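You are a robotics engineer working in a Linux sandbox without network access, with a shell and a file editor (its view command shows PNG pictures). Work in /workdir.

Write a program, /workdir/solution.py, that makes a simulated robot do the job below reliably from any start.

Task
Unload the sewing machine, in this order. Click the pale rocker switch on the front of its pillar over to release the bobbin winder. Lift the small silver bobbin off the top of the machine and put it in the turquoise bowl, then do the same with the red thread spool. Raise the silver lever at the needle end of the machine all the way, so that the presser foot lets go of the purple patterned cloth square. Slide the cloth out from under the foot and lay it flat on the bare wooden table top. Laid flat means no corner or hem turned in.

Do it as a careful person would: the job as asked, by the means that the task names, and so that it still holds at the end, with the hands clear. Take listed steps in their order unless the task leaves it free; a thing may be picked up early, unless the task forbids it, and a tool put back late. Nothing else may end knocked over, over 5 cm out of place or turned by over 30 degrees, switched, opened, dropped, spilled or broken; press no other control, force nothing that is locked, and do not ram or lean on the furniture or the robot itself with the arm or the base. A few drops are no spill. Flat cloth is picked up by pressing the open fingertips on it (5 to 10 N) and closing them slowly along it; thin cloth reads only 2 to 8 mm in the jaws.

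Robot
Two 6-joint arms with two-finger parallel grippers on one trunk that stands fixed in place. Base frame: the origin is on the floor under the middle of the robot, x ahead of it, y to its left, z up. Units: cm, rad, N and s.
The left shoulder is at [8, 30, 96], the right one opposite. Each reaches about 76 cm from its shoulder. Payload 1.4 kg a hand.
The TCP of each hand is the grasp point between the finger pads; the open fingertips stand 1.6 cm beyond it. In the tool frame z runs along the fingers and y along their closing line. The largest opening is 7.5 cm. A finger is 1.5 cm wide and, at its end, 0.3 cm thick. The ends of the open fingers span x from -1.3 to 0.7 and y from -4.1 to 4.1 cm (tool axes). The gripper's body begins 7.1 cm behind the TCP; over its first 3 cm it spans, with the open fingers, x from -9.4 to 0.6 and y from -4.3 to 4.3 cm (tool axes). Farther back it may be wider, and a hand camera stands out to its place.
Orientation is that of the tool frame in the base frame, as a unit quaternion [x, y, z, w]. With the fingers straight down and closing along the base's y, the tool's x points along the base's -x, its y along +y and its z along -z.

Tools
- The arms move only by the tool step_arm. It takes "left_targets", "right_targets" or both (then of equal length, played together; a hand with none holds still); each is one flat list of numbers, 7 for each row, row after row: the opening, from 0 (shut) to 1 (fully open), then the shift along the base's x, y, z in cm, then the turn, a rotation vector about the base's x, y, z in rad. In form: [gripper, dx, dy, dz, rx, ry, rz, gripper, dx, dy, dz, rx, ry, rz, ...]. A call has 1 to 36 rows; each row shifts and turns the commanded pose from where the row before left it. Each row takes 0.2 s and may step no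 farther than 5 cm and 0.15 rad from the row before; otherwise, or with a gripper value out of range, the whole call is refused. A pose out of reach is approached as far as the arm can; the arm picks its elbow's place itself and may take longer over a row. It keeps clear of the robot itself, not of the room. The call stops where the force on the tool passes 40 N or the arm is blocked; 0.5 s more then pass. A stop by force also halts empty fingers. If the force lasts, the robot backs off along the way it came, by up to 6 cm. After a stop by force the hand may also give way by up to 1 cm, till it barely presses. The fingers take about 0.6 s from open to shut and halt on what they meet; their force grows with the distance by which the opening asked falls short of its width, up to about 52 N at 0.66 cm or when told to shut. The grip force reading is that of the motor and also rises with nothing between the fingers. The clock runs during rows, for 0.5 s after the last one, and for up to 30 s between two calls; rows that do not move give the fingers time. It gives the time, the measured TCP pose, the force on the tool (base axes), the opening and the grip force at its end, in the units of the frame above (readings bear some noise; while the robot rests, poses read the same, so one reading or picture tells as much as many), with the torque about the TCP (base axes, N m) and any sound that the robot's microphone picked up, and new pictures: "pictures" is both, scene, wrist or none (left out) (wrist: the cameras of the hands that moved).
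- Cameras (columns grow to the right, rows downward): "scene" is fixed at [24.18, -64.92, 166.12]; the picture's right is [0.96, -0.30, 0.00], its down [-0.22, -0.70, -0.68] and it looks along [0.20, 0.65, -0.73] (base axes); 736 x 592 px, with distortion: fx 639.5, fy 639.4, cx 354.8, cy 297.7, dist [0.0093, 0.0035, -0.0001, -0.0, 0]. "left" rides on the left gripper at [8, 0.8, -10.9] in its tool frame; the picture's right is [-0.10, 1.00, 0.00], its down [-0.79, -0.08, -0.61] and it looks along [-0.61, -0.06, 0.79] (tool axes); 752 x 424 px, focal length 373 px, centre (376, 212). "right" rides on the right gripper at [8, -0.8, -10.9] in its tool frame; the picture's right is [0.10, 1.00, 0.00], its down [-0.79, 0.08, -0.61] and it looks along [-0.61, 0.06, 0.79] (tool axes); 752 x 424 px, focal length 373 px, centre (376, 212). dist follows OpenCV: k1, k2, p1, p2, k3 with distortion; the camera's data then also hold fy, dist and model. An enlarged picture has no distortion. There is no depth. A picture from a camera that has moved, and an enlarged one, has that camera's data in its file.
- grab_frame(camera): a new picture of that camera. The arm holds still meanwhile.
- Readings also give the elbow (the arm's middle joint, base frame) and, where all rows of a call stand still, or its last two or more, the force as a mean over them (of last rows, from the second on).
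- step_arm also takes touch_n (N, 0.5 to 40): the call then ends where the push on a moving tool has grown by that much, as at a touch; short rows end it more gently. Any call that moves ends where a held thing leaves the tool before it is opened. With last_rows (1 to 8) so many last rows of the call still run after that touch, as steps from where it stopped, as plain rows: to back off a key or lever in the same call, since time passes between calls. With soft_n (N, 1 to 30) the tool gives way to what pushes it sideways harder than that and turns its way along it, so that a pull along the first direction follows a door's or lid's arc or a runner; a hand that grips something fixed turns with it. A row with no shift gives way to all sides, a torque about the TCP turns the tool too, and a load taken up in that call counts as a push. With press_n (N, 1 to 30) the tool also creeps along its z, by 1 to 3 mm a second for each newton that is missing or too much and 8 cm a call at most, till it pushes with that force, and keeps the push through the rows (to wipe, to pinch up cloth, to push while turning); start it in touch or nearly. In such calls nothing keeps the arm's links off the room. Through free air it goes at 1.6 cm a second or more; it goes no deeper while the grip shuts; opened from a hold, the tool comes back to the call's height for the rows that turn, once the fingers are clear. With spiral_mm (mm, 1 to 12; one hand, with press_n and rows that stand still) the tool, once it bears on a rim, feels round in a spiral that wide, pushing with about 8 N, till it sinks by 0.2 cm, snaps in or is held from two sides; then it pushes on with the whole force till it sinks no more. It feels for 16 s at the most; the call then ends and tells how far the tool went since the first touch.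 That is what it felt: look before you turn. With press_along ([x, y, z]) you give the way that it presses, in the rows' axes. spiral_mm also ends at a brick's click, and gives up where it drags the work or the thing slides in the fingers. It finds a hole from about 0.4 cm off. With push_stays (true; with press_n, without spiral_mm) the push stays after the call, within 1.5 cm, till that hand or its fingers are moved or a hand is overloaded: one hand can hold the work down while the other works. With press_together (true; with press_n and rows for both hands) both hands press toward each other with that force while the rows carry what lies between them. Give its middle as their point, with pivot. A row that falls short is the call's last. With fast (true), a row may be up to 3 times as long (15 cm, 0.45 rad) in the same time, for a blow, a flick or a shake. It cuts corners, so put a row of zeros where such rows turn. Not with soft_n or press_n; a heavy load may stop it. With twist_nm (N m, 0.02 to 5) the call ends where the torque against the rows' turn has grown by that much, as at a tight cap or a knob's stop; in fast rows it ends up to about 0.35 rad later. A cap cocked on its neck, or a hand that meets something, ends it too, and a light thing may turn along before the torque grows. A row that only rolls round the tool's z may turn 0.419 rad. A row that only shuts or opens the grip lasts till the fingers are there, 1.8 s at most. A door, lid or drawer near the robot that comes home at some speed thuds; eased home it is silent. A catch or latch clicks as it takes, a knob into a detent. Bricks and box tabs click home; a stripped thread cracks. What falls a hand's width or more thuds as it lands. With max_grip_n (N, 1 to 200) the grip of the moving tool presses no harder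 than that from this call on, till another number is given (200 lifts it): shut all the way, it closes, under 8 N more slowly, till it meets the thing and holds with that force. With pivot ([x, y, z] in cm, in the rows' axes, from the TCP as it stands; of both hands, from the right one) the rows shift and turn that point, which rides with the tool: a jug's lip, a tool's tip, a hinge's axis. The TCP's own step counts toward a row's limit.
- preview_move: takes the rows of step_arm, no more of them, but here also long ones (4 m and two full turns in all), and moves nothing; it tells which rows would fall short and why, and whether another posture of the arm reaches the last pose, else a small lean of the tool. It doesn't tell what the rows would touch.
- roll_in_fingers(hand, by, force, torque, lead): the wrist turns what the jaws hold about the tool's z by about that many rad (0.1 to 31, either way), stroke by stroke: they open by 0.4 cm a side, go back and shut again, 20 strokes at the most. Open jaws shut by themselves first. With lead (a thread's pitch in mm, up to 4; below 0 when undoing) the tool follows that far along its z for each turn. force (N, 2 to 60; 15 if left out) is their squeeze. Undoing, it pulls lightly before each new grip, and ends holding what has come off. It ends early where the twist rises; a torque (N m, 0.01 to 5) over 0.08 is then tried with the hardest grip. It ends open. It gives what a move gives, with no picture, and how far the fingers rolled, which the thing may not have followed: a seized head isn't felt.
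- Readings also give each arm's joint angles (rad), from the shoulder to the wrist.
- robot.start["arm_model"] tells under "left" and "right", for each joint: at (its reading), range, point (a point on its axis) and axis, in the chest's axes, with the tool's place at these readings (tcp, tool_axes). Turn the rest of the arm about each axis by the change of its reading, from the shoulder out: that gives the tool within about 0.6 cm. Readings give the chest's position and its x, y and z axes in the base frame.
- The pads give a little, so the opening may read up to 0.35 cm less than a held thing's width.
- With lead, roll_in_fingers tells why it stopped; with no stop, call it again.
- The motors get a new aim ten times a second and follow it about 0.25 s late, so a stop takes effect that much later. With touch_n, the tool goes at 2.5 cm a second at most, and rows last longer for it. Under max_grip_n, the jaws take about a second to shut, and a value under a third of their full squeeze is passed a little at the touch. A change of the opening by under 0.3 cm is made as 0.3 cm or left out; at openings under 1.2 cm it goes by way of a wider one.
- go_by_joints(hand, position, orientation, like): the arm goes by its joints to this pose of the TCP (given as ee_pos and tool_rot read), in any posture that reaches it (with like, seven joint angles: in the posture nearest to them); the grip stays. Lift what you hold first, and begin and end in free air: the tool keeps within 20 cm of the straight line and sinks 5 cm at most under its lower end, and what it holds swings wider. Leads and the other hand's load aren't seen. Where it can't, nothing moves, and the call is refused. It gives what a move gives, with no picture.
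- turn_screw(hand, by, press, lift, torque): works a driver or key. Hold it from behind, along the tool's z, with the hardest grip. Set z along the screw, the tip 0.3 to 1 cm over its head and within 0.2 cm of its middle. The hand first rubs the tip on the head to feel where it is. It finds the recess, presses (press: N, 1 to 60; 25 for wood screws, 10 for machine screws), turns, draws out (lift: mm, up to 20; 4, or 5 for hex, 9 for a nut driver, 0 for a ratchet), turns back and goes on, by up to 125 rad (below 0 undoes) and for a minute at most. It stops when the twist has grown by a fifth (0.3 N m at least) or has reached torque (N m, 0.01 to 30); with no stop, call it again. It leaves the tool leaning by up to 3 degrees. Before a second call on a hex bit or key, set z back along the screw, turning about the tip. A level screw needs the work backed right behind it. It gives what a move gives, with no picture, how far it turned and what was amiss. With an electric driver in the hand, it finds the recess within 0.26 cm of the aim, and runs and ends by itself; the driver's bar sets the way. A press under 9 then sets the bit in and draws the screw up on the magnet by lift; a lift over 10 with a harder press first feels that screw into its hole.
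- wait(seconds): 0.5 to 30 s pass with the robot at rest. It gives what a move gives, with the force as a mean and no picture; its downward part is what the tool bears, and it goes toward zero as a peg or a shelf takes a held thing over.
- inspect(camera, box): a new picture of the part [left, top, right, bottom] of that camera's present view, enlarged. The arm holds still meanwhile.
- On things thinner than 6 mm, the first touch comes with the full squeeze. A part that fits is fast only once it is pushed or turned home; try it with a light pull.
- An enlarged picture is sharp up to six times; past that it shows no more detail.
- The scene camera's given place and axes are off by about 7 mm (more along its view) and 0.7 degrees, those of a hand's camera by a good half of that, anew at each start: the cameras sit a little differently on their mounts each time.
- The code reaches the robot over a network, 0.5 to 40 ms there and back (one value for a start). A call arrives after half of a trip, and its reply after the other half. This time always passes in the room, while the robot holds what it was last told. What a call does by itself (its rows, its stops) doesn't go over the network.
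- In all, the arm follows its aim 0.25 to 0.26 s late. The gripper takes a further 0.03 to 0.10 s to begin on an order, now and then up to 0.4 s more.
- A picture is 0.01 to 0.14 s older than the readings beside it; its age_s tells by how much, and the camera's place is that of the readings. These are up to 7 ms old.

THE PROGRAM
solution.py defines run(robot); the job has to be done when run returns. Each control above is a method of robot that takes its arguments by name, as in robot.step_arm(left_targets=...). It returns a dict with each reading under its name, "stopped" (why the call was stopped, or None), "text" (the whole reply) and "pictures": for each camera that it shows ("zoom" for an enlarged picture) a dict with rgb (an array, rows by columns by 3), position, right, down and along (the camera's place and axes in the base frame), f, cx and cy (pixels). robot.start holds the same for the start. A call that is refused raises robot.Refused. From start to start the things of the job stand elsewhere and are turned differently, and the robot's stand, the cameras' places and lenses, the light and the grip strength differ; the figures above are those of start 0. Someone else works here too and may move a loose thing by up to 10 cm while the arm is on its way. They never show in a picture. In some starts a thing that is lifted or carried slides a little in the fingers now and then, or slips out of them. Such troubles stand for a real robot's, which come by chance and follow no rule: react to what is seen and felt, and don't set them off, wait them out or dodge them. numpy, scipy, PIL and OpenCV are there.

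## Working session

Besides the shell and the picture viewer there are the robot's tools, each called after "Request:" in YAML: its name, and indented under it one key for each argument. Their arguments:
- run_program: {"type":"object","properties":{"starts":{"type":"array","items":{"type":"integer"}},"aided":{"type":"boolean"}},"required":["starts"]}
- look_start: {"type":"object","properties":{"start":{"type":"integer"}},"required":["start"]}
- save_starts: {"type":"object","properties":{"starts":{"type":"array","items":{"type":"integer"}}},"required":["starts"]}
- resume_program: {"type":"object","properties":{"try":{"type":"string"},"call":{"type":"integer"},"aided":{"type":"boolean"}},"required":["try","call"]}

Start 0 reads:
time: 0.0
left_ee_pos: [39.79, 29.94, 88.53]
left_tool_rot: [0.005, 1.0, 0.003, 0.002]
left_contact_force: [-0.3, -0.5, -0.2]
left_moment: [0.01, 0.01, -0.02]
left_grip_width: 7.5
left_finger_force: 0.0
left_joint angles: [0.005, 0.466, 0.0, 1.627, 1.045, 1.576, -0.005]
left_elbow: [19.9, 29.91, 119.61]
right_ee_pos: [39.61, -30.08, 88.45]
right_tool_rot: [0.0, 1.0, 0.003, -0.002]
right_contact_force: [-1.5, 0.0, -1.0]
right_moment: [0.01, -0.02, 0.02]
right_grip_width: 7.5
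right_finger_force: 0.0
right_joint angles: [-0.003, 0.468, 0.0, 1.63, 1.049, 1.566, -0.005]
right_elbow: [19.9, -30.1, 119.61]
chest position: [0.02, -0.0, 96.0]
chest axes: [[1.0, 0.0, 0.0], [0.0, 1.0, 0.0], [0.0, 0.0, 1.0]]
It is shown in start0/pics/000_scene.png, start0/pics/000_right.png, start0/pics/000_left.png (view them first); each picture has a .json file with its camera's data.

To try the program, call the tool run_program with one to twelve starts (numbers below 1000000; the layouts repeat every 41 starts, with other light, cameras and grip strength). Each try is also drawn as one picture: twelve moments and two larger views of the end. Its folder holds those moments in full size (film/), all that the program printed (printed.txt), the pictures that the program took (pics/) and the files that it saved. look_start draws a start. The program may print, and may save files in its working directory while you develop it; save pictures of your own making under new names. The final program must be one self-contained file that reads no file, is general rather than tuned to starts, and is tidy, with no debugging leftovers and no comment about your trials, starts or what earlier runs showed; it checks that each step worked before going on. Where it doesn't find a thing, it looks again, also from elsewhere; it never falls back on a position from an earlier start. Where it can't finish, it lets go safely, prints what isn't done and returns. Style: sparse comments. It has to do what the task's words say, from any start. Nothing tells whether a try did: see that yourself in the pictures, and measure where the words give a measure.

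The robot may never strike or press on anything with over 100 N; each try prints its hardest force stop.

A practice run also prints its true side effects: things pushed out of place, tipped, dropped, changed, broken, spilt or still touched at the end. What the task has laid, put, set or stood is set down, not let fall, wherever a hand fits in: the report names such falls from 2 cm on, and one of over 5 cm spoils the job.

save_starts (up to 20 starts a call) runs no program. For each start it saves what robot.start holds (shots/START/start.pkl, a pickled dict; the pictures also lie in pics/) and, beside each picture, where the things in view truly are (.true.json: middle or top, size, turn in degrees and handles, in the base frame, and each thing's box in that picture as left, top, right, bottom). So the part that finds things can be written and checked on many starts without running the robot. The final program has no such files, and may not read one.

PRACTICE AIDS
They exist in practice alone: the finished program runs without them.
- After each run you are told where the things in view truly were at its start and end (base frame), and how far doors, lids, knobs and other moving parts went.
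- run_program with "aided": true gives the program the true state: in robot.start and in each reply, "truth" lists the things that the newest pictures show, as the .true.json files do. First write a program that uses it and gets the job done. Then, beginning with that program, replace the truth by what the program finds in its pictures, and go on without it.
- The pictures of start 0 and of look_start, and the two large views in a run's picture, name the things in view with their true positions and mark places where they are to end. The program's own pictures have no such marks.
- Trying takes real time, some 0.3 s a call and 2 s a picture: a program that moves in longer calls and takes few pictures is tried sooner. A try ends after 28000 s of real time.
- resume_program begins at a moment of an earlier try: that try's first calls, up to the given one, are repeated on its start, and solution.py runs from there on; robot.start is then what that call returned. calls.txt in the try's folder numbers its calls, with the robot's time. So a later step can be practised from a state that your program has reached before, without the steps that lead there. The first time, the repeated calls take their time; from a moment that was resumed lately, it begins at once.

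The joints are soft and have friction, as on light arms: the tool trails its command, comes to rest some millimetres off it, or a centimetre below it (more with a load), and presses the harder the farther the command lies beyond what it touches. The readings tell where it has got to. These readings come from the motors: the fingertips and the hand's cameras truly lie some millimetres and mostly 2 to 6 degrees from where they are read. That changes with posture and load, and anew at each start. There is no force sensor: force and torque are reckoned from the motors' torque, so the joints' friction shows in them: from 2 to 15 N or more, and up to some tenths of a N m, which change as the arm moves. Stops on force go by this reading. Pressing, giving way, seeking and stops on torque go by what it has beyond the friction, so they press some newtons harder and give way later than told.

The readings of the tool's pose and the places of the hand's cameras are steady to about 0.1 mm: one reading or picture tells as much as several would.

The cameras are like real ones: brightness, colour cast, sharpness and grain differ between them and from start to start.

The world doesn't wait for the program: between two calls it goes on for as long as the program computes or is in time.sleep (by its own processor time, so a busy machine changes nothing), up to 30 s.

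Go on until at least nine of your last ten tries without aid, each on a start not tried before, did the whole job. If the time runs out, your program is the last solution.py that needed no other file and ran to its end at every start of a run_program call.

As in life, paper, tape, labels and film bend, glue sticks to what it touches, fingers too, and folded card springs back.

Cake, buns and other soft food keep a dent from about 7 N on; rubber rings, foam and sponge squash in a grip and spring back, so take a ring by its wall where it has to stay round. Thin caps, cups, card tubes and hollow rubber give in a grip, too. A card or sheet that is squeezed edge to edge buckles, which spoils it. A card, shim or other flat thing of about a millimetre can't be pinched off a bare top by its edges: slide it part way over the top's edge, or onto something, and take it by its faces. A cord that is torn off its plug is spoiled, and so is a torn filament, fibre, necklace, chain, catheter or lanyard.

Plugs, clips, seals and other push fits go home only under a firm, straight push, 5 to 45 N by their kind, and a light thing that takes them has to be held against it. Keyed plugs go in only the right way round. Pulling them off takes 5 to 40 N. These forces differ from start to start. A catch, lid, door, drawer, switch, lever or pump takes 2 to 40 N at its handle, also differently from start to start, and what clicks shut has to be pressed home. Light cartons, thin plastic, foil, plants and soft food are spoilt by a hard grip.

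```bash
cd /workdir && ls -laR . | head -50 && cat start0/pics/*.json && nproc && free -g && python3 -c "import cv2, scipy, numpy; print(cv2.__version__, scipy.__version__, numpy.__version__)"; python3 --version
```

```text
.:
total 16
drwxr-xr-x  4 agent agent 4096 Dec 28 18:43 .
drwxr-xr-x 22 root  root  4096 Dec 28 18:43 ..
drwxr-xr-x  2 agent agent 4096 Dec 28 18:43 pics
drwxr-xr-x  3 agent agent 4096 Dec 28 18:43 start0

./pics:
total 8
drwxr-xr-x 2 agent agent 4096 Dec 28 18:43 .
drwxr-xr-x 4 agent agent 4096 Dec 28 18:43 ..

./start0:
total 12
drwxr-xr-x 3 agent agent 4096 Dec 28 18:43 .
drwxr-xr-x 4 agent agent 4096 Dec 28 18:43 ..
drwxr-xr-x 2 agent agent 4096 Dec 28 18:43 pics

./start0/pics:
total 1500
drwxr-xr-x 2 agent agent   4096 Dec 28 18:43 .
drwxr-xr-x 3 agent agent   4096 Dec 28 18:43 ..
-rw-r--r-- 1 agent agent    193 Jan  1  1970 000_left.json
-rw-r--r-- 1 agent agent 402420 Jan  1  1970 000_left.png
-rw-r--r-- 1 agent agent    196 Jan  1  1970 000_right.json
-rw-r--r-- 1 agent agent 467627 Jan  1  1970 000_right.png
-rw-r--r-- 1 agent agent    273 Jan  1  1970 000_scene.json
-rw-r--r-- 1 agent agent 638582 Jan  1  1970 000_scene.png
{"position": [31.8, 30.85, 99.5], "right": [0.1072, 0.9942, 0.0062], "down": [0.7843, -0.0884, 0.6141], "along": [0.6111, -0.061, -0.7892], "f": 373.2, "cx": 376.0, "cy": 212.0, "age_s": 0.041}{"position": [31.59, -30.88, 99.28], "right": [-0.0979, 0.9952, 0.0065], "down": [0.7898, 0.0737, 0.6089], "along": [0.6055, 0.0647, -0.7932], "f": 373.2, "cx": 376.0, "cy": 212.0, "age_s": 0.044}{"position": [24.18, -64.92, 166.12], "right": [0.9554, -0.2953, 0.0], "down": [-0.2162, -0.6994, -0.6812], "along": [0.2011, 0.6508, -0.7321], "f": 639.5, "cx": 354.8, "cy": 297.7, "fy": 639.4, "dist": [0.0093, 0.0035, -0.0001, -0.0, 0],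 "model": "radial", "age_s": 0.057}2
               total        used        free      shared  buff/cache   available
Mem:               3           0           3           0           0           3
Swap:              0           0           0
4.12.0 1.16.1 2.3.5
Python 3.13.15
```

View /workdir/start0/pics/000_scene.png

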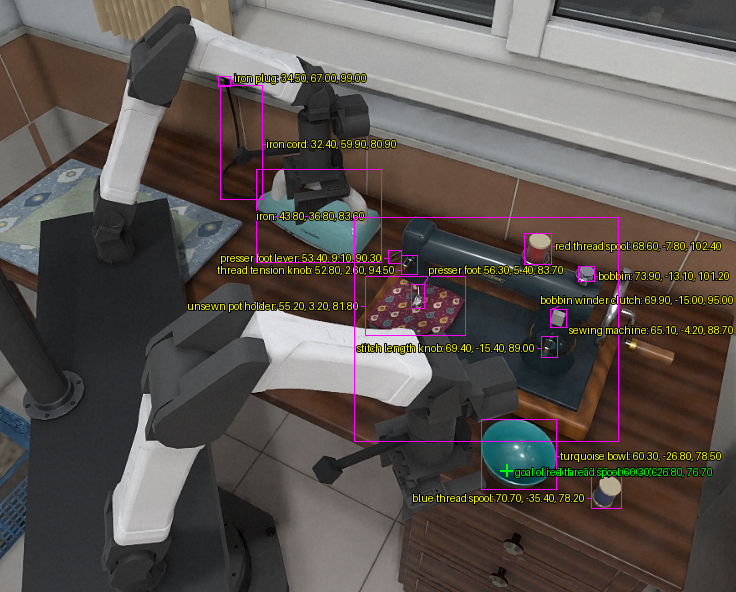

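View /workdir/start0/pics/000_right.png

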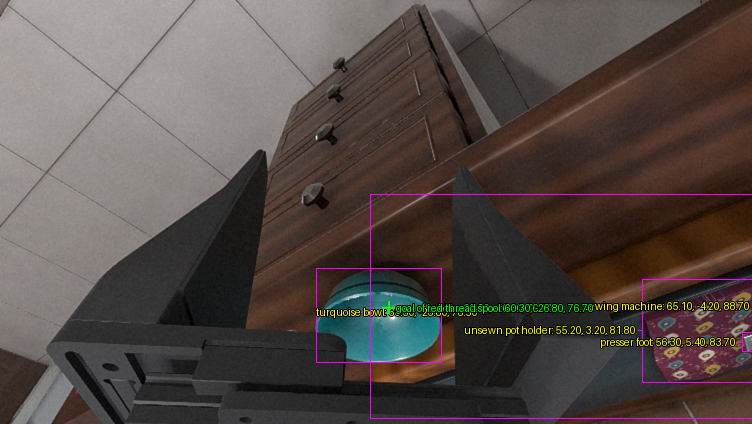

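View /workdir/start0/pics/000_left.png

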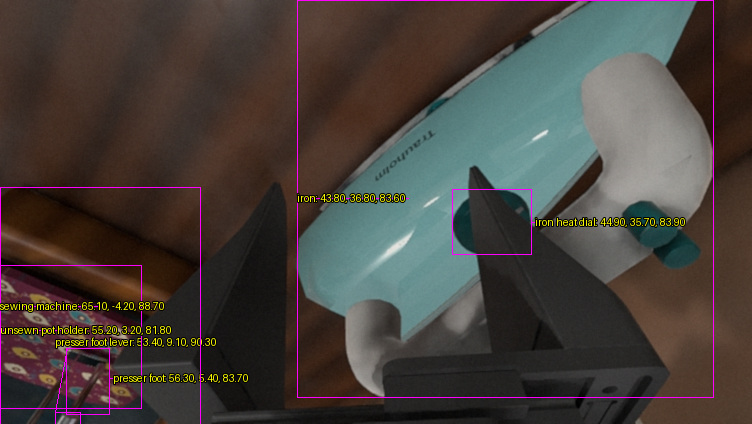

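Request:
save_starts:
  starts: [0,1,2,3,4,5,6,7,8,9,10,11,12,13,14,15,16,17,18,19]

```text
shots/0: start.pkl, pics/000_scene.true.json, pics/000_right.true.json, pics/000_left.true.json
shots/1: start.pkl, pics/000_scene.true.json, pics/000_right.true.json, pics/000_left.true.json
shots/2: start.pkl, pics/000_scene.true.json, pics/000_right.true.json, pics/000_left.true.json
shots/3: start.pkl, pics/000_scene.true.json, pics/000_right.true.json, pics/000_left.true.json
shots/4: start.pkl, pics/000_scene.true.json, pics/000_right.true.json, pics/000_left.true.json
shots/5: start.pkl, pics/000_scene.true.json, pics/000_right.true.json, pics/000_left.true.json
shots/6: start.pkl, pics/000_scene.true.json, pics/000_right.true.json, pics/000_left.true.json
shots/7: start.pkl, pics/000_scene.true.json, pics/000_right.true.json, pics/000_left.true.json
shots/8: start.pkl, pics/000_scene.true.json, pics/000_right.true.json, pics/000_left.true.json
shots/9: start.pkl, pics/000_scene.true.json, pics/000_right.true.json, pics/000_left.true.json
shots/10: start.pkl, pics/000_scene.true.json, pics/000_right.true.json, pics/000_left.true.json
shots/11: start.pkl, pics/000_scene.true.json, pics/000_right.true.json, pics/000_left.true.json
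shots/12: start.pkl, pics/000_scene.true.json, pics/000_right.true.json, pics/000_left.true.json
shots/13: start.pkl, pics/000_scene.true.json, pics/000_right.true.json, pics/000_left.true.json
shots/14: start.pkl, pics/000_scene.true.json, pics/000_right.true.json, pics/000_left.true.json
shots/15: start.pkl, pics/000_scene.true.json, pics/000_right.true.json, pics/000_left.true.json
shots/16: start.pkl, pics/000_scene.true.json, pics/000_right.true.json, pics/000_left.true.json
shots/17: start.pkl, pics/000_scene.true.json, pics/000_right.true.json, pics/000_left.true.json
shots/18: start.pkl, pics/000_scene.true.json, pics/000_right.true.json, pics/000_left.true.json
shots/19: start.pkl, pics/000_scene.true.json, pics/000_right.true.json, pics/000_left.true.json
```

Request:
look_start:
  start: 1

```text
time: 0.0
left_ee_pos: [39.77, 30.06, 88.54]
left_tool_rot: [0.004, 1.0, 0.004, 0.003]
left_contact_force: [0.4, -0.3, 0.2]
left_moment: [0.0, -0.01, 0.0]
left_grip_width: 7.5
left_finger_force: 0.1
left_joint angles: [0.003, 0.464, 0.0, 1.628, 1.044, 1.58, -0.005]
left_elbow: [19.81, 29.9, 119.6]
right_ee_pos: [39.66, -29.79, 88.44]
right_tool_rot: [-0.004, 1.0, 0.003, -0.001]
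right_contact_force: [-0.6, -0.3, -0.7]
right_moment: [-0.02, -0.01, 0.01]
right_grip_width: 7.5
right_finger_force: 0.1
right_joint angles: [0.003, 0.468, 0.0, 1.628, 1.045, 1.566, -0.003]
right_elbow: [19.91, -29.91, 119.6]
chest position: [-0.02, 0.0, 96.0]
chest axes: [[1.0, 0.0, 0.0], [0.0, 1.0, 0.0], [0.0, 0.0, 1.0]]
pictures: runs/002_start1/pics/000_scene.png, runs/002_start1/pics/000_right.png, runs/002_start1/pics/000_left.png
```

Request:
save_starts:
  starts: [20,21,22,23,24,25,26,27,28,29,30]

```text
shots/20: start.pkl, pics/000_scene.true.json, pics/000_right.true.json, pics/000_left.true.json
shots/21: start.pkl, pics/000_scene.true.json, pics/000_right.true.json, pics/000_left.true.json
shots/22: start.pkl, pics/000_scene.true.json, pics/000_right.true.json, pics/000_left.true.json
shots/23: start.pkl, pics/000_scene.true.json, pics/000_right.true.json, pics/000_left.true.json
shots/24: start.pkl, pics/000_scene.true.json, pics/000_right.true.json, pics/000_left.true.json
shots/25: start.pkl, pics/000_scene.true.json, pics/000_right.true.json, pics/000_left.true.json
shots/26: start.pkl, pics/000_scene.true.json, pics/000_right.true.json, pics/000_left.true.json
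shots/27: start.pkl, pics/000_scene.true.json, pics/000_right.true.json, pics/000_left.true.json
shots/28: start.pkl, pics/000_scene.true.json, pics/000_right.true.json, pics/000_left.true.json
shots/29: start.pkl, pics/000_scene.true.json, pics/000_right.true.json, pics/000_left.true.json
shots/30: start.pkl, pics/000_scene.true.json, pics/000_right.true.json, pics/000_left.true.json
```

```bash
cd /workdir && ls . shots shots/0 shots/0/pics runs runs/*; cat shots/0/pics/000_scene.true.json; python3 -c "
import pickle
d=pickle.load(open('shots/0/start.pkl','rb'))
for k,v in d.items():
    if k=='pictures':
        for c,p in v.items(): print(c,{a:(b.shape if hasattr(b,'shape') and a=='rgb' else b) for a,b in p.items()})
    else: print(k,':',v)
"
```

```text
.:
pics
runs
shots
start0

runs:
002_start1

runs/002_start1:
pics

shots:
0
1
10
11
12
13
14
15
16
17
18
19
2
20
21
22
23
24
25
26
27
28
29
3
30
4
5
6
7
8
9

shots/0:
pics
start.pkl

shots/0/pics:
000_left.json
000_left.png
000_left.true.json
000_right.json
000_right.png
000_right.true.json
000_scene.json
000_scene.png
000_scene.true.json
{"time_s": 0.0, "things": [{"name": "bobbin winder clutch", "centre": [69.9, -15.0, 95.0], "handles": [[69.5, -15.4, 95.7]], "moves": "turns", "axis": [0.71, -0.71, 0.0], "pivot": [70.1, -14.8, 95.0], "now": 16.0, "shut_open": [0.0, 16.0], "box": [550, 309, 566, 327]}, {"name": "bobbin", "centre": [73.9, -13.1, 101.2], "size": [2.1, 2.0, 1.2], "yaw": -135.0, "tilt": 0, "foot_top_z": [100.6, 101.8], "box": [578, 266, 594, 281]}, {"name": "turquoise bowl", "centre": [60.3, -26.8, 78.5], "size": [11.0, 11.0, 5.1], "yaw": -53.0, "tilt": 0, "foot_top_z": [76.0, 81.1], "box": [481, 419, 556, 489]}, {"name": "red thread spool", "centre": [68.6, -7.8, 102.4], "size": [3.0, 3.0, 4.4], "yaw":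 -135.0, "tilt": 0, "foot_top_z": [100.2, 104.6], "box": [524, 233, 551, 264]}, {"name": "presser foot lever", "centre": [53.4, 9.1, 90.3], "handles": [[53.1, 9.4, 89.8]], "moves": "turns", "axis": [-0.71, -0.71, 0.0], "pivot": [54.4, 8.1, 92.0], "now": 50.0, "shut_open": [0.0, 50.0], "box": [388, 250, 401, 263]}, {"name": "unsewn pot holder", "centre": [55.2, 3.2, 81.8], "corners": [[64.3, 2.8, 81.8], [55.5, 12.0, 81.8], [45.9, 3.6, 81.9], [54.7, -5.6, 81.8]], "top_z": 82.2, "own_corners": [[45.9, 3.6, 81.9], [54.7, -5.6, 81.8], [64.3, 2.8, 81.8], [55.5, 12.0, 81.8]], "lies_open": 1.0, "box": [365, 276, 465, 335]}, {"name": "mending table", "top": [40.3, 21.9, 76.0], "size": [144.0, 50.0], "yaw": -45.0}, {"name": "iron heat dial", "centre": [44.9, 35.7, 83.9], "handles": [[44.9, 35.7, 84.0]], "moves": "turns", "axis": [0.0, 0.0, -1.0], "pivot": [44.9, 35.7, 83.4], "now": 0.0, "shut_open": [0.0, 270.0]}, {"name": "iron", "centre": [43.8, 36.8, 83.6], "size": [28.0, 11.5, 15.1], "yaw": -45.0, "tilt": 0, "foot_top_z": [76.0, 91.1], "handles": [[44.5, 36.1, 88.9]], "box": [256, 169, 381, 262]}, {"name": "presser foot", "centre": [56.3, 5.4, 83.7], "moves": "slides", "axis": [0.0, 0.0, -1.0], "now": 1.2, "shut_open": [0.0, 1.2], "box": [411, 284, 424, 308]}, {"name": "thread tension knob", "centre": [52.8, 2.6, 94.5], "handles": [[52.3, 2.1, 94.5]], "moves": "turns", "axis": [0.71, 0.71, 0.0], "pivot": [53.7, 3.5, 94.5], "now": 0.0, "shut_open": [0.0, 240.0], "box": [401, 255, 417, 274]}, {"name": "iron cord", "centre": [32.4, 59.9, 80.9], "corners": [[35.2, 47.4, 79.4], [34.2, 67.1, 83.2], [30.6, 63.6, 76.4], [34.1, 46.5, 81.0]], "top_z": 96.0, "box": [220, 85, 262, 199]}, {"name": "blue thread spool", "centre": [70.7, -35.4, 78.2], "size": [3.0, 3.0, 4.4], "yaw": -135.0, "tilt":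 0, "foot_top_z": [76.0, 80.4], "box": [591, 476, 621, 508]}, {"name": "stitch length knob", "centre": [69.4, -15.4, 89.0], "handles": [[68.9, -15.9, 89.0]], "moves": "turns", "axis": [0.71, 0.71, 0.0], "pivot": [70.4, -14.5, 89.0], "now": 0.0, "shut_open": [0.0, 180.0], "box": [541, 336, 557, 357]}, {"name": "sewing machine", "centre": [65.1, -4.2, 88.7], "size": [42.0, 21.0, 25.4], "yaw": -45.0, "tilt": 0, "foot_top_z": [76.0, 101.4], "box": [354, 217, 618, 441]}, {"name": "iron plug", "centre": [34.5, 67.0, 99.0], "size": [3.6, 4.0, 4.3], "yaw": -45.0, "tilt": 90, "foot_top_z": [97.0, 101.0], "box": [218, 76, 230, 86]}]}stopped : None
text : time: 0.0
left_ee_pos: [39.79, 29.94, 88.53]
left_tool_rot: [0.005, 1.0, 0.003, 0.002]
left_contact_force: [-0.3, -0.5, -0.2]
left_moment: [0.01, 0.01, -0.02]
left_grip_width: 7.5
left_finger_force: 0.0
left_joint angles: [0.005, 0.466, 0.0, 1.627, 1.045, 1.576, -0.005]
left_elbow: [19.9, 29.91, 119.61]
right_ee_pos: [39.61, -30.08, 88.45]
right_tool_rot: [0.0, 1.0, 0.003, -0.002]
right_contact_force: [-1.5, 0.0, -1.0]
right_moment: [0.01, -0.02, 0.02]
right_grip_width: 7.5
right_finger_force: 0.0
right_joint angles: [-0.003, 0.468, 0.0, 1.63, 1.049, 1.566, -0.005]
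right_elbow: [19.9, -30.1, 119.61]
chest position: [0.02, -0.0, 96.0]
chest axes: [[1.0, 0.0, 0.0], [0.0, 1.0, 0.0], [0.0, 0.0, 1.0]]
time : 0.0
left_ee_pos : [39.79, 29.94, 88.53]
left_tool_rot : [0.005, 1.0, 0.003, 0.002]
left_contact_force : [-0.3, -0.5, -0.2]
left_moment : [0.01, 0.01, -0.02]
left_grip_width : 7.5
left_finger_force : 0.0
left_joint angles : [0.005, 0.466, 0.0, 1.627, 1.045, 1.576, -0.005]
left_elbow : [19.9, 29.91, 119.61]
right_ee_pos : [39.61, -30.08, 88.45]
right_tool_rot : [0.0, 1.0, 0.003, -0.002]
right_contact_force : [-1.5, 0.0, -1.0]
right_moment : [0.01, -0.02, 0.02]
right_grip_width : 7.5
right_finger_force : 0.0
right_joint angles : [-0.003, 0.468, 0.0, 1.63, 1.049, 1.566, -0.005]
right_elbow : [19.9, -30.1, 119.61]
chest position : [0.02, -0.0, 96.0]
chest axes : [[1.0, 0.0, 0.0], [0.0, 1.0, 0.0], [0.0, 0.0, 1.0]]
scene {'position': array([ 24.18, -64.92, 166.12]), 'right': array([ 0.9554, -0.2953,  0.    ]), 'down': array([-0.2162, -0.6994, -0.6812]), 'along': array([ 0.2011,  0.6508, -0.7321]), 'f': 639.5, 'cx': 354.8, 'cy': 297.7, 'fy': 639.4, 'dist': array([ 0.0093,  0.0035, -0.0001, -0.    ,  0.    ]), 'model': 'radial', 'age_s': 0.057, 'rgb': (592, 736, 3)}
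right {'position': array([ 31.59, -30.88,  99.28]), 'right': array([-0.0979,  0.9952,  0.0065]), 'down': array([0.7898, 0.0737, 0.6089]), 'along': array([ 0.6055,  0.0647, -0.7932]), 'f': 373.2, 'cx': 376.0, 'cy': 212.0, 'age_s': 0.044, 'rgb': (424, 752, 3)}
left {'position': array([31.8 , 30.85, 99.5 ]), 'right': array([0.1072, 0.9942, 0.0062]), 'down': array([ 0.7843, -0.0884,  0.6141]), 'along': array([ 0.6111, -0.061 , -0.7892]), 'f': 373.2, 'cx': 376.0, 'cy': 212.0, 'age_s': 0.041, 'rgb': (424, 752, 3)}
arm_model : {'left': {'at': [0.00489, 0.466, 0.0, 1.62647, 1.0451, 1.57656, -0.00506], 'range': [[-2.58309, 3.01942], [-1.53589, 2.05949], [0.0, 0.0], [0.03491, 3.05433], [-1.53589, 1.53589], [0.03491, 3.10669], [-2.05949, 2.05949]], 'point': [[6.0, 30.0, -4.09], [8.0, 29.99, 0.0], [8.0, 29.99, 0.0], [19.86, 29.93, 23.58], [44.09, 29.81, 16.58], [48.07, 29.79, 9.19], [44.14, 29.83, 5.65]], 'axis': [[0.0, 0.0, -1.0], [0.0049, 1.0, 0.0], [0.0, 0.0, 0.0], [0.0049, 1.0, 0.0], [0.0049, 1.0, 0.0], [1.0, -0.0049, 0.0039], [-0.004, -0.0058, 1.0]], 'slides': [False, False, False, False, False, False, False], 'tcp': [39.79, 29.95, -7.47], 'tool_axes': [[-0.9999, 0.0099, -0.0039], [0.0099, 0.9999, 0.0059], [0.004, 0.0058, -1.0]]}, 'right': {'at': [-0.00436, 0.46722, 0.0, 1.62944, 1.04877, 1.56486, -0.00454], 'range': [[-2.58309, 3.01942], [-1.53589, 2.05949], [0.0, 0.0], [0.03491, 3.05433], [-1.53589, 1.53589], [0.03491, 3.10669], [-2.05949, 2.05949]], 'point': [[6.0, -30.0, -4.09], [8.0, -30.01, 0.0], [8.0, -30.01, 0.0], [19.89, -30.06, 23.57], [44.09, -30.16, 16.46], [48.01, -30.18, 9.05], [44.05, -30.14, 5.53]], 'axis': [[0.0, 0.0, 1.0], [0.0043, 1.0, 0.0], [0.0, 0.0, 0.0], [0.0043, 1.0, 0.0], [0.0043, 1.0, 0.0], [-1.0, 0.0043, 0.0039], [-0.0038, 0.0059, -1.0]], 'slides': [False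, False, False, False, False, False, False], 'tcp': [39.6, -30.07, -7.55], 'tool_axes': [[-1.0, -0.0003, 0.0038], [-0.0003, 1.0, 0.0059], [-0.0038, 0.0059, -1.0]]}}
```

```bash
mkdir -p /workdir/dev /workdir/view && cd /workdir && cat > dev/common.py <<'EOF'
import pickle, json, numpy as np, cv2
def load(s):
    d=pickle.load(open(f'/workdir/shots/{s}/start.pkl','rb'))
    t={}
    for c in ('left','right','scene'):
        for th in json.load(open(f'/workdir/shots/{s}/pics/000_{c}.true.json'))['things']:
            t[th['name']]=th
    return d,t
def save(name,rgb):
    cv2.imwrite('/workdir/view/'+name,rgb[...,::-1])
def grid(ims,cols):
    h=max(i.shape[0] for i in ims); w=max(i.shape[1] for i in ims)
    rows=(len(ims)+cols-1)//cols
    out=np.zeros((rows*h,cols*w,3),np.uint8)
    for k,i in enumerate(ims):
        out[k//cols*h:k//cols*h+i.shape[0],k%cols*w:k%cols*w+i.shape[1]]=i
    return out
def label(im,s):
    im=np.ascontiguousarray(im); cv2.putText(im,str(s),(4,16),0,0.55,(255,255,0),2); return im
EOF
cd dev && python3 -c "
from common import *
ims=[]
for s in range(31):
    d,t=load(s)
    m=t['sewing machine']; tb=t.get('mending table')
    print(s,'M',m['centre'],m['yaw'],m['size'],'T',tb['top'],tb['yaw'],tb['size'],'bowl',t['turquoise bowl']['centre'],t['turquoise bowl']['size'][0],[k for k in t if k not in ('bobbin winder clutch','bobbin','turquoise bowl','red thread spool','presser foot lever','unsewn pot holder','mending table','iron heat dial','iron','presser foot','thread tension knob','iron cord','stitch length knob','sewing machine','iron plug')], 'cam',d['pictures']['scene']['position'])
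    ims.append(label(cv2.resize(d['pictures']['scene']['rgb'],None,fx=0.66,fy=0.66,interpolation=cv2.INTER_AREA),s))
save('g0.png',grid(ims[:12],4)); save('g1.png',grid(ims[12:24],4)); save('g2.png',grid(ims[24:],4))
"
```

```text
0 M [65.1, -4.2, 88.7] -45.0 [42.0, 21.0, 25.4] T [40.3, 21.9, 76.0] -45.0 [144.0, 50.0] bowl [60.3, -26.8, 78.5] 11.0 ['blue thread spool'] cam [ 24.18 -64.92 166.12]
1 M [72.1, -11.3, 88.7] -45.0 [42.0, 21.0, 25.4] T [47.4, 14.8, 76.0] -45.0 [144.0, 50.0] bowl [62.4, -30.5, 78.5] 11.0 ['creased tea towel', 'table ironing board'] cam [ 36.2  -72.61 164.79]
2 M [65.1, -4.2, 88.7] -45.0 [42.0, 21.0, 25.4] T [40.3, 21.9, 76.0] -45.0 [144.0, 50.0] bowl [61.0, -29.3, 78.5] 11.0 ['blue thread spool'] cam [ 22.83 -66.31 168.27]
3 M [65.1, -4.2, 88.7] -45.0 [42.0, 21.0, 25.4] T [40.3, 21.9, 76.0] -45.0 [144.0, 50.0] bowl [58.3, -23.9, 78.5] 11.0 ['blue thread spool', 'thread drawer', 'sewing machine flywheel', 'sewing machine crank'] cam [ 96.43   1.46 173.49]
4 M [58.0, -4.2, 88.7] -45.0 [42.0, 21.0, 25.4] T [33.2, 21.9, 76.0] -45.0 [144.0, 50.0] bowl [49.3, -24.8, 78.5] 11.0 ['blue thread spool', 'sewing machine flywheel', 'thread drawer'] cam [ 69.54 -43.58 173.96]
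5 M [65.1, -4.2, 88.7] -45.0 [42.0, 21.0, 25.4] T [40.3, 21.9, 76.0] -45.0 [144.0, 50.0] bowl [54.7, -24.4, 78.5] 11.0 ['blue thread spool', 'thread drawer'] cam [ 35.99  -7.84 193.81]
6 M [65.1, 2.8, 88.7] -45.0 [42.0, 21.0, 25.4] T [40.3, 29.0, 76.0] -45.0 [144.0, 50.0] bowl [47.4, -9.5, 78.5] 11.0 ['blue thread spool', 'thread drawer'] cam [ 21.98 -68.86 157.73]
7 M [65.1, -4.2, 88.7] -45.0 [42.0, 21.0, 25.4] T [40.3, 21.9, 76.0] -45.0 [144.0, 50.0] bowl [59.3, -26.2, 78.5] 11.0 ['blue thread spool'] cam [ 23.39 -66.83 164.23]
8 M [58.0, 2.8, 88.7] -45.0 [42.0, 21.0, 25.4] T [33.2, 29.0, 76.0] -45.0 [144.0, 50.0] bowl [51.1, -19.8, 78.5] 11.0 ['blue thread spool', 'thread drawer', 'sewing machine flywheel'] cam [ 22.03 -16.08 190.08]Traceback (most recent call last):
  File "<string>", line 6, in <module>
    m=t['sewing machine']; tb=t.get('mending table')
      ~^^^^^^^^^^^^^^^^^^
KeyError: 'sewing machine'
```

View /workdir/view/g0.png

```text
The path /workdir/view/g0.png does not exist. Please provide a valid path.
```

```bash
cd /workdir/dev && python3 -c "
from common import *
ims=[]
for s in range(31):
    d,t=load(s)
    g=lambda n,k: t.get(n,{}).get(k)
    print(s,'M',g('sewing machine','centre'),g('sewing machine','yaw'),g('sewing machine','size'),'T',g('mending table','top'),g('mending table','yaw'),g('mending table','size'),'bowl',g('turquoise bowl','centre'),[k for k in t if k not in ('bobbin winder clutch','bobbin','turquoise bowl','red thread spool','presser foot lever','unsewn pot holder','mending table','iron heat dial','iron','presser foot','thread tension knob','iron cord','stitch length knob','sewing machine','iron plug')], 'cam',d['pictures']['scene']['position'])
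    ims.append(label(cv2.resize(d['pictures']['scene']['rgb'],None,fx=0.66,fy=0.66,interpolation=cv2.INTER_AREA),s))
save('g0.png',grid(ims[:12],4)); save('g1.png',grid(ims[12:24],4)); save('g2.png',grid(ims[24:],4))
"
```

```text
0 M [65.1, -4.2, 88.7] -45.0 [42.0, 21.0, 25.4] T [40.3, 21.9, 76.0] -45.0 [144.0, 50.0] bowl [60.3, -26.8, 78.5] ['blue thread spool'] cam [ 24.18 -64.92 166.12]
1 M [72.1, -11.3, 88.7] -45.0 [42.0, 21.0, 25.4] T [47.4, 14.8, 76.0] -45.0 [144.0, 50.0] bowl [62.4, -30.5, 78.5] ['creased tea towel', 'table ironing board'] cam [ 36.2  -72.61 164.79]
2 M [65.1, -4.2, 88.7] -45.0 [42.0, 21.0, 25.4] T [40.3, 21.9, 76.0] -45.0 [144.0, 50.0] bowl [61.0, -29.3, 78.5] ['blue thread spool'] cam [ 22.83 -66.31 168.27]
3 M [65.1, -4.2, 88.7] -45.0 [42.0, 21.0, 25.4] T [40.3, 21.9, 76.0] -45.0 [144.0, 50.0] bowl [58.3, -23.9, 78.5] ['blue thread spool', 'thread drawer', 'sewing machine flywheel', 'sewing machine crank'] cam [ 96.43   1.46 173.49]
4 M [58.0, -4.2, 88.7] -45.0 [42.0, 21.0, 25.4] T [33.2, 21.9, 76.0] -45.0 [144.0, 50.0] bowl [49.3, -24.8, 78.5] ['blue thread spool', 'sewing machine flywheel', 'thread drawer'] cam [ 69.54 -43.58 173.96]
5 M [65.1, -4.2, 88.7] -45.0 [42.0, 21.0, 25.4] T [40.3, 21.9, 76.0] -45.0 [144.0, 50.0] bowl [54.7, -24.4, 78.5] ['blue thread spool', 'thread drawer'] cam [ 35.99  -7.84 193.81]
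6 M [65.1, 2.8, 88.7] -45.0 [42.0, 21.0, 25.4] T [40.3, 29.0, 76.0] -45.0 [144.0, 50.0] bowl [47.4, -9.5, 78.5] ['blue thread spool', 'thread drawer'] cam [ 21.98 -68.86 157.73]
7 M [65.1, -4.2, 88.7] -45.0 [42.0, 21.0, 25.4] T [40.3, 21.9, 76.0] -45.0 [144.0, 50.0] bowl [59.3, -26.2, 78.5] ['blue thread spool'] cam [ 23.39 -66.83 164.23]
8 M [58.0, 2.8, 88.7] -45.0 [42.0, 21.0, 25.4] T [33.2, 29.0, 76.0] -45.0 [144.0, 50.0] bowl [51.1, -19.8, 78.5] ['blue thread spool', 'thread drawer', 'sewing machine flywheel'] cam [ 22.03 -16.08 190.08]
9 M None None None T [47.4, 14.8, 76.0] -45.0 [144.0, 50.0] bowl [58.5, -26.3, 78.5] ['creased tea towel', 'table ironing board'] cam [  29.9  -111.57  170.4 ]
10 M [65.1, 2.8, 88.7] -45.0 [42.0, 21.0, 25.4] T [40.3, 29.0, 76.0] -45.0 [144.0, 50.0] bowl [56.1, -14.8, 78.5] ['blue thread spool', 'thread drawer'] cam [ 50.71 -54.15 173.77]
11 M [58.0, -4.2, 88.7] -45.0 [42.0, 21.0, 25.4] T [33.2, 21.9, 76.0] -45.0 [144.0, 50.0] bowl [48.9, -25.9, 78.5] ['blue thread spool', 'sewing machine flywheel'] cam [  13.06 -115.15  143.7 ]
12 M [65.1, -4.2, 88.7] -45.0 [42.0, 21.0, 25.4] T [40.3, 21.9, 76.0] -45.0 [144.0, 50.0] bowl [55.4, -24.0, 78.5] ['blue thread spool'] cam [ 28.05 -63.24 166.66]
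13 M None None None T [47.4, 14.8, 76.0] -45.0 [144.0, 50.0] bowl [62.6, -29.6, 78.5] ['creased tea towel', 'table ironing board'] cam [ 40.85 -80.79 155.51]
14 M [65.1, -4.2, 88.7] -45.0 [42.0, 21.0, 25.4] T [40.3, 21.9, 76.0] -45.0 [144.0, 50.0] bowl [61.0, -27.9, 78.5] ['blue thread spool'] cam [ 17.05 -87.58 125.6 ]
15 M [72.1, -11.3, 88.7] -45.0 [42.0, 21.0, 25.4] T [47.4, 14.8, 76.0] -45.0 [144.0, 50.0] bowl [62.6, -29.6, 78.5] ['creased tea towel', 'table ironing board'] cam [ 34.81 -89.11 197.94]
16 M [72.1, -11.3, 88.7] -45.0 [42.0, 21.0, 25.4] T [47.4, 14.8, 76.0] -45.0 [144.0, 50.0] bowl [59.8, -25.1, 78.5] ['creased tea towel', 'table ironing board', 'blue thread spool'] cam [103.68  -4.5  173.95]
17 M [65.1, -4.2, 88.7] -45.0 [42.0, 21.0, 25.4] T [40.3, 21.9, 76.0] -45.0 [144.0, 50.0] bowl [59.7, -27.0, 78.5] ['blue thread spool', 'thread drawer'] cam [ 26.65 -58.85 172.93]
18 M [58.0, -4.2, 88.7] -45.0 [42.0, 21.0, 25.4] T [33.2, 21.9, 76.0] -45.0 [144.0, 50.0] bowl [44.5, -19.3, 78.5] ['blue thread spool', 'sewing machine flywheel', 'thread drawer'] cam [ 87.21   2.2  175.86]
19 M [58.0, -4.2, 88.7] -45.0 [42.0, 21.0, 25.4] T [33.2, 21.9, 76.0] -45.0 [144.0, 50.0] bowl [44.1, -19.2, 78.5] ['blue thread spool', 'sewing machine flywheel', 'thread drawer'] cam [ 97.72  -4.71 166.33]
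20 M [65.1, -4.2, 88.7] -45.0 [42.0, 21.0, 25.4] T [40.3, 21.9, 76.0] -45.0 [144.0, 50.0] bowl [57.1, -23.5, 78.5] ['blue thread spool'] cam [ 45.35 -73.6  155.43]
21 M [58.0, -4.2, 88.7] -45.0 [42.0, 21.0, 25.4] T [33.2, 21.9, 76.0] -45.0 [144.0, 50.0] bowl [47.7, -21.1, 78.5] ['blue thread spool', 'sewing machine flywheel', 'thread drawer', 'sewing machine crank'] cam [ 89.96   0.79 173.71]
22 M [58.0, -4.2, 88.7] -45.0 [42.0, 21.0, 25.4] T [33.2, 21.9, 76.0] -45.0 [144.0, 50.0] bowl [55.9, -28.3, 78.5] ['blue thread spool', 'sewing machine flywheel'] cam [ 33.37 -58.18 175.6 ]
23 M [63.0, -19.0, 88.7] -90.0 [42.0, 21.0, 25.4] T None None None bowl [44.0, -27.6, 78.5] ['blue thread spool', 'sewing machine flywheel', 'thread drawer', 'creased tea towel', 'table ironing board'] cam [ 45.96  71.95 153.07]
24 M [58.0, -4.2, 88.7] -45.0 [42.0, 21.0, 25.4] T [33.2, 21.9, 76.0] -45.0 [144.0, 50.0] bowl [49.9, -24.5, 78.5] ['blue thread spool', 'sewing machine flywheel'] cam [ 36.83 -26.36 189.01]
25 M [65.1, -4.2, 88.7] -45.0 [42.0, 21.0, 25.4] T [40.3, 21.9, 76.0] -45.0 [144.0, 50.0] bowl [52.3, -19.4, 78.5] ['blue thread spool'] cam [ 76.84 -70.01 200.74]
26 M None None None T [47.4, 14.8, 76.0] -45.0 [144.0, 50.0] bowl [61.8, -31.3, 78.5] ['creased tea towel', 'table ironing board'] cam [  0.98 -49.97 169.18]
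27 M [65.1, -11.3, 88.7] -45.0 [42.0, 21.0, 25.4] T [40.3, 14.8, 76.0] -45.0 [144.0, 50.0] bowl [61.8, -33.9, 78.5] ['creased tea towel', 'table ironing board', 'blue thread spool'] cam [  46.8  -118.47  164.4 ]
28 M [65.1, 2.8, 88.7] -45.0 [42.0, 21.0, 25.4] T [40.3, 29.0, 76.0] -45.0 [144.0, 50.0] bowl [55.2, -16.8, 78.5] ['blue thread spool', 'thread drawer'] cam [ 15.33 -15.29 190.68]
29 M [58.0, -4.2, 88.7] -45.0 [42.0, 21.0, 25.4] T [33.2, 21.9, 76.0] -45.0 [144.0, 50.0] bowl [43.6, -18.2, 78.5] ['blue thread spool', 'sewing machine flywheel'] cam [ 17.93 -18.37 189.95]
30 M None None None T [54.0, -3.0, 76.0] -90.0 [144.0, 50.0] bowl [32.2, -49.4, 78.5] ['creased tea towel', 'table ironing board', 'blue thread spool', 'sewing machine crank', 'thread drawer', 'sewing machine flywheel'] cam [ 34.61 -31.88 200.61]
```

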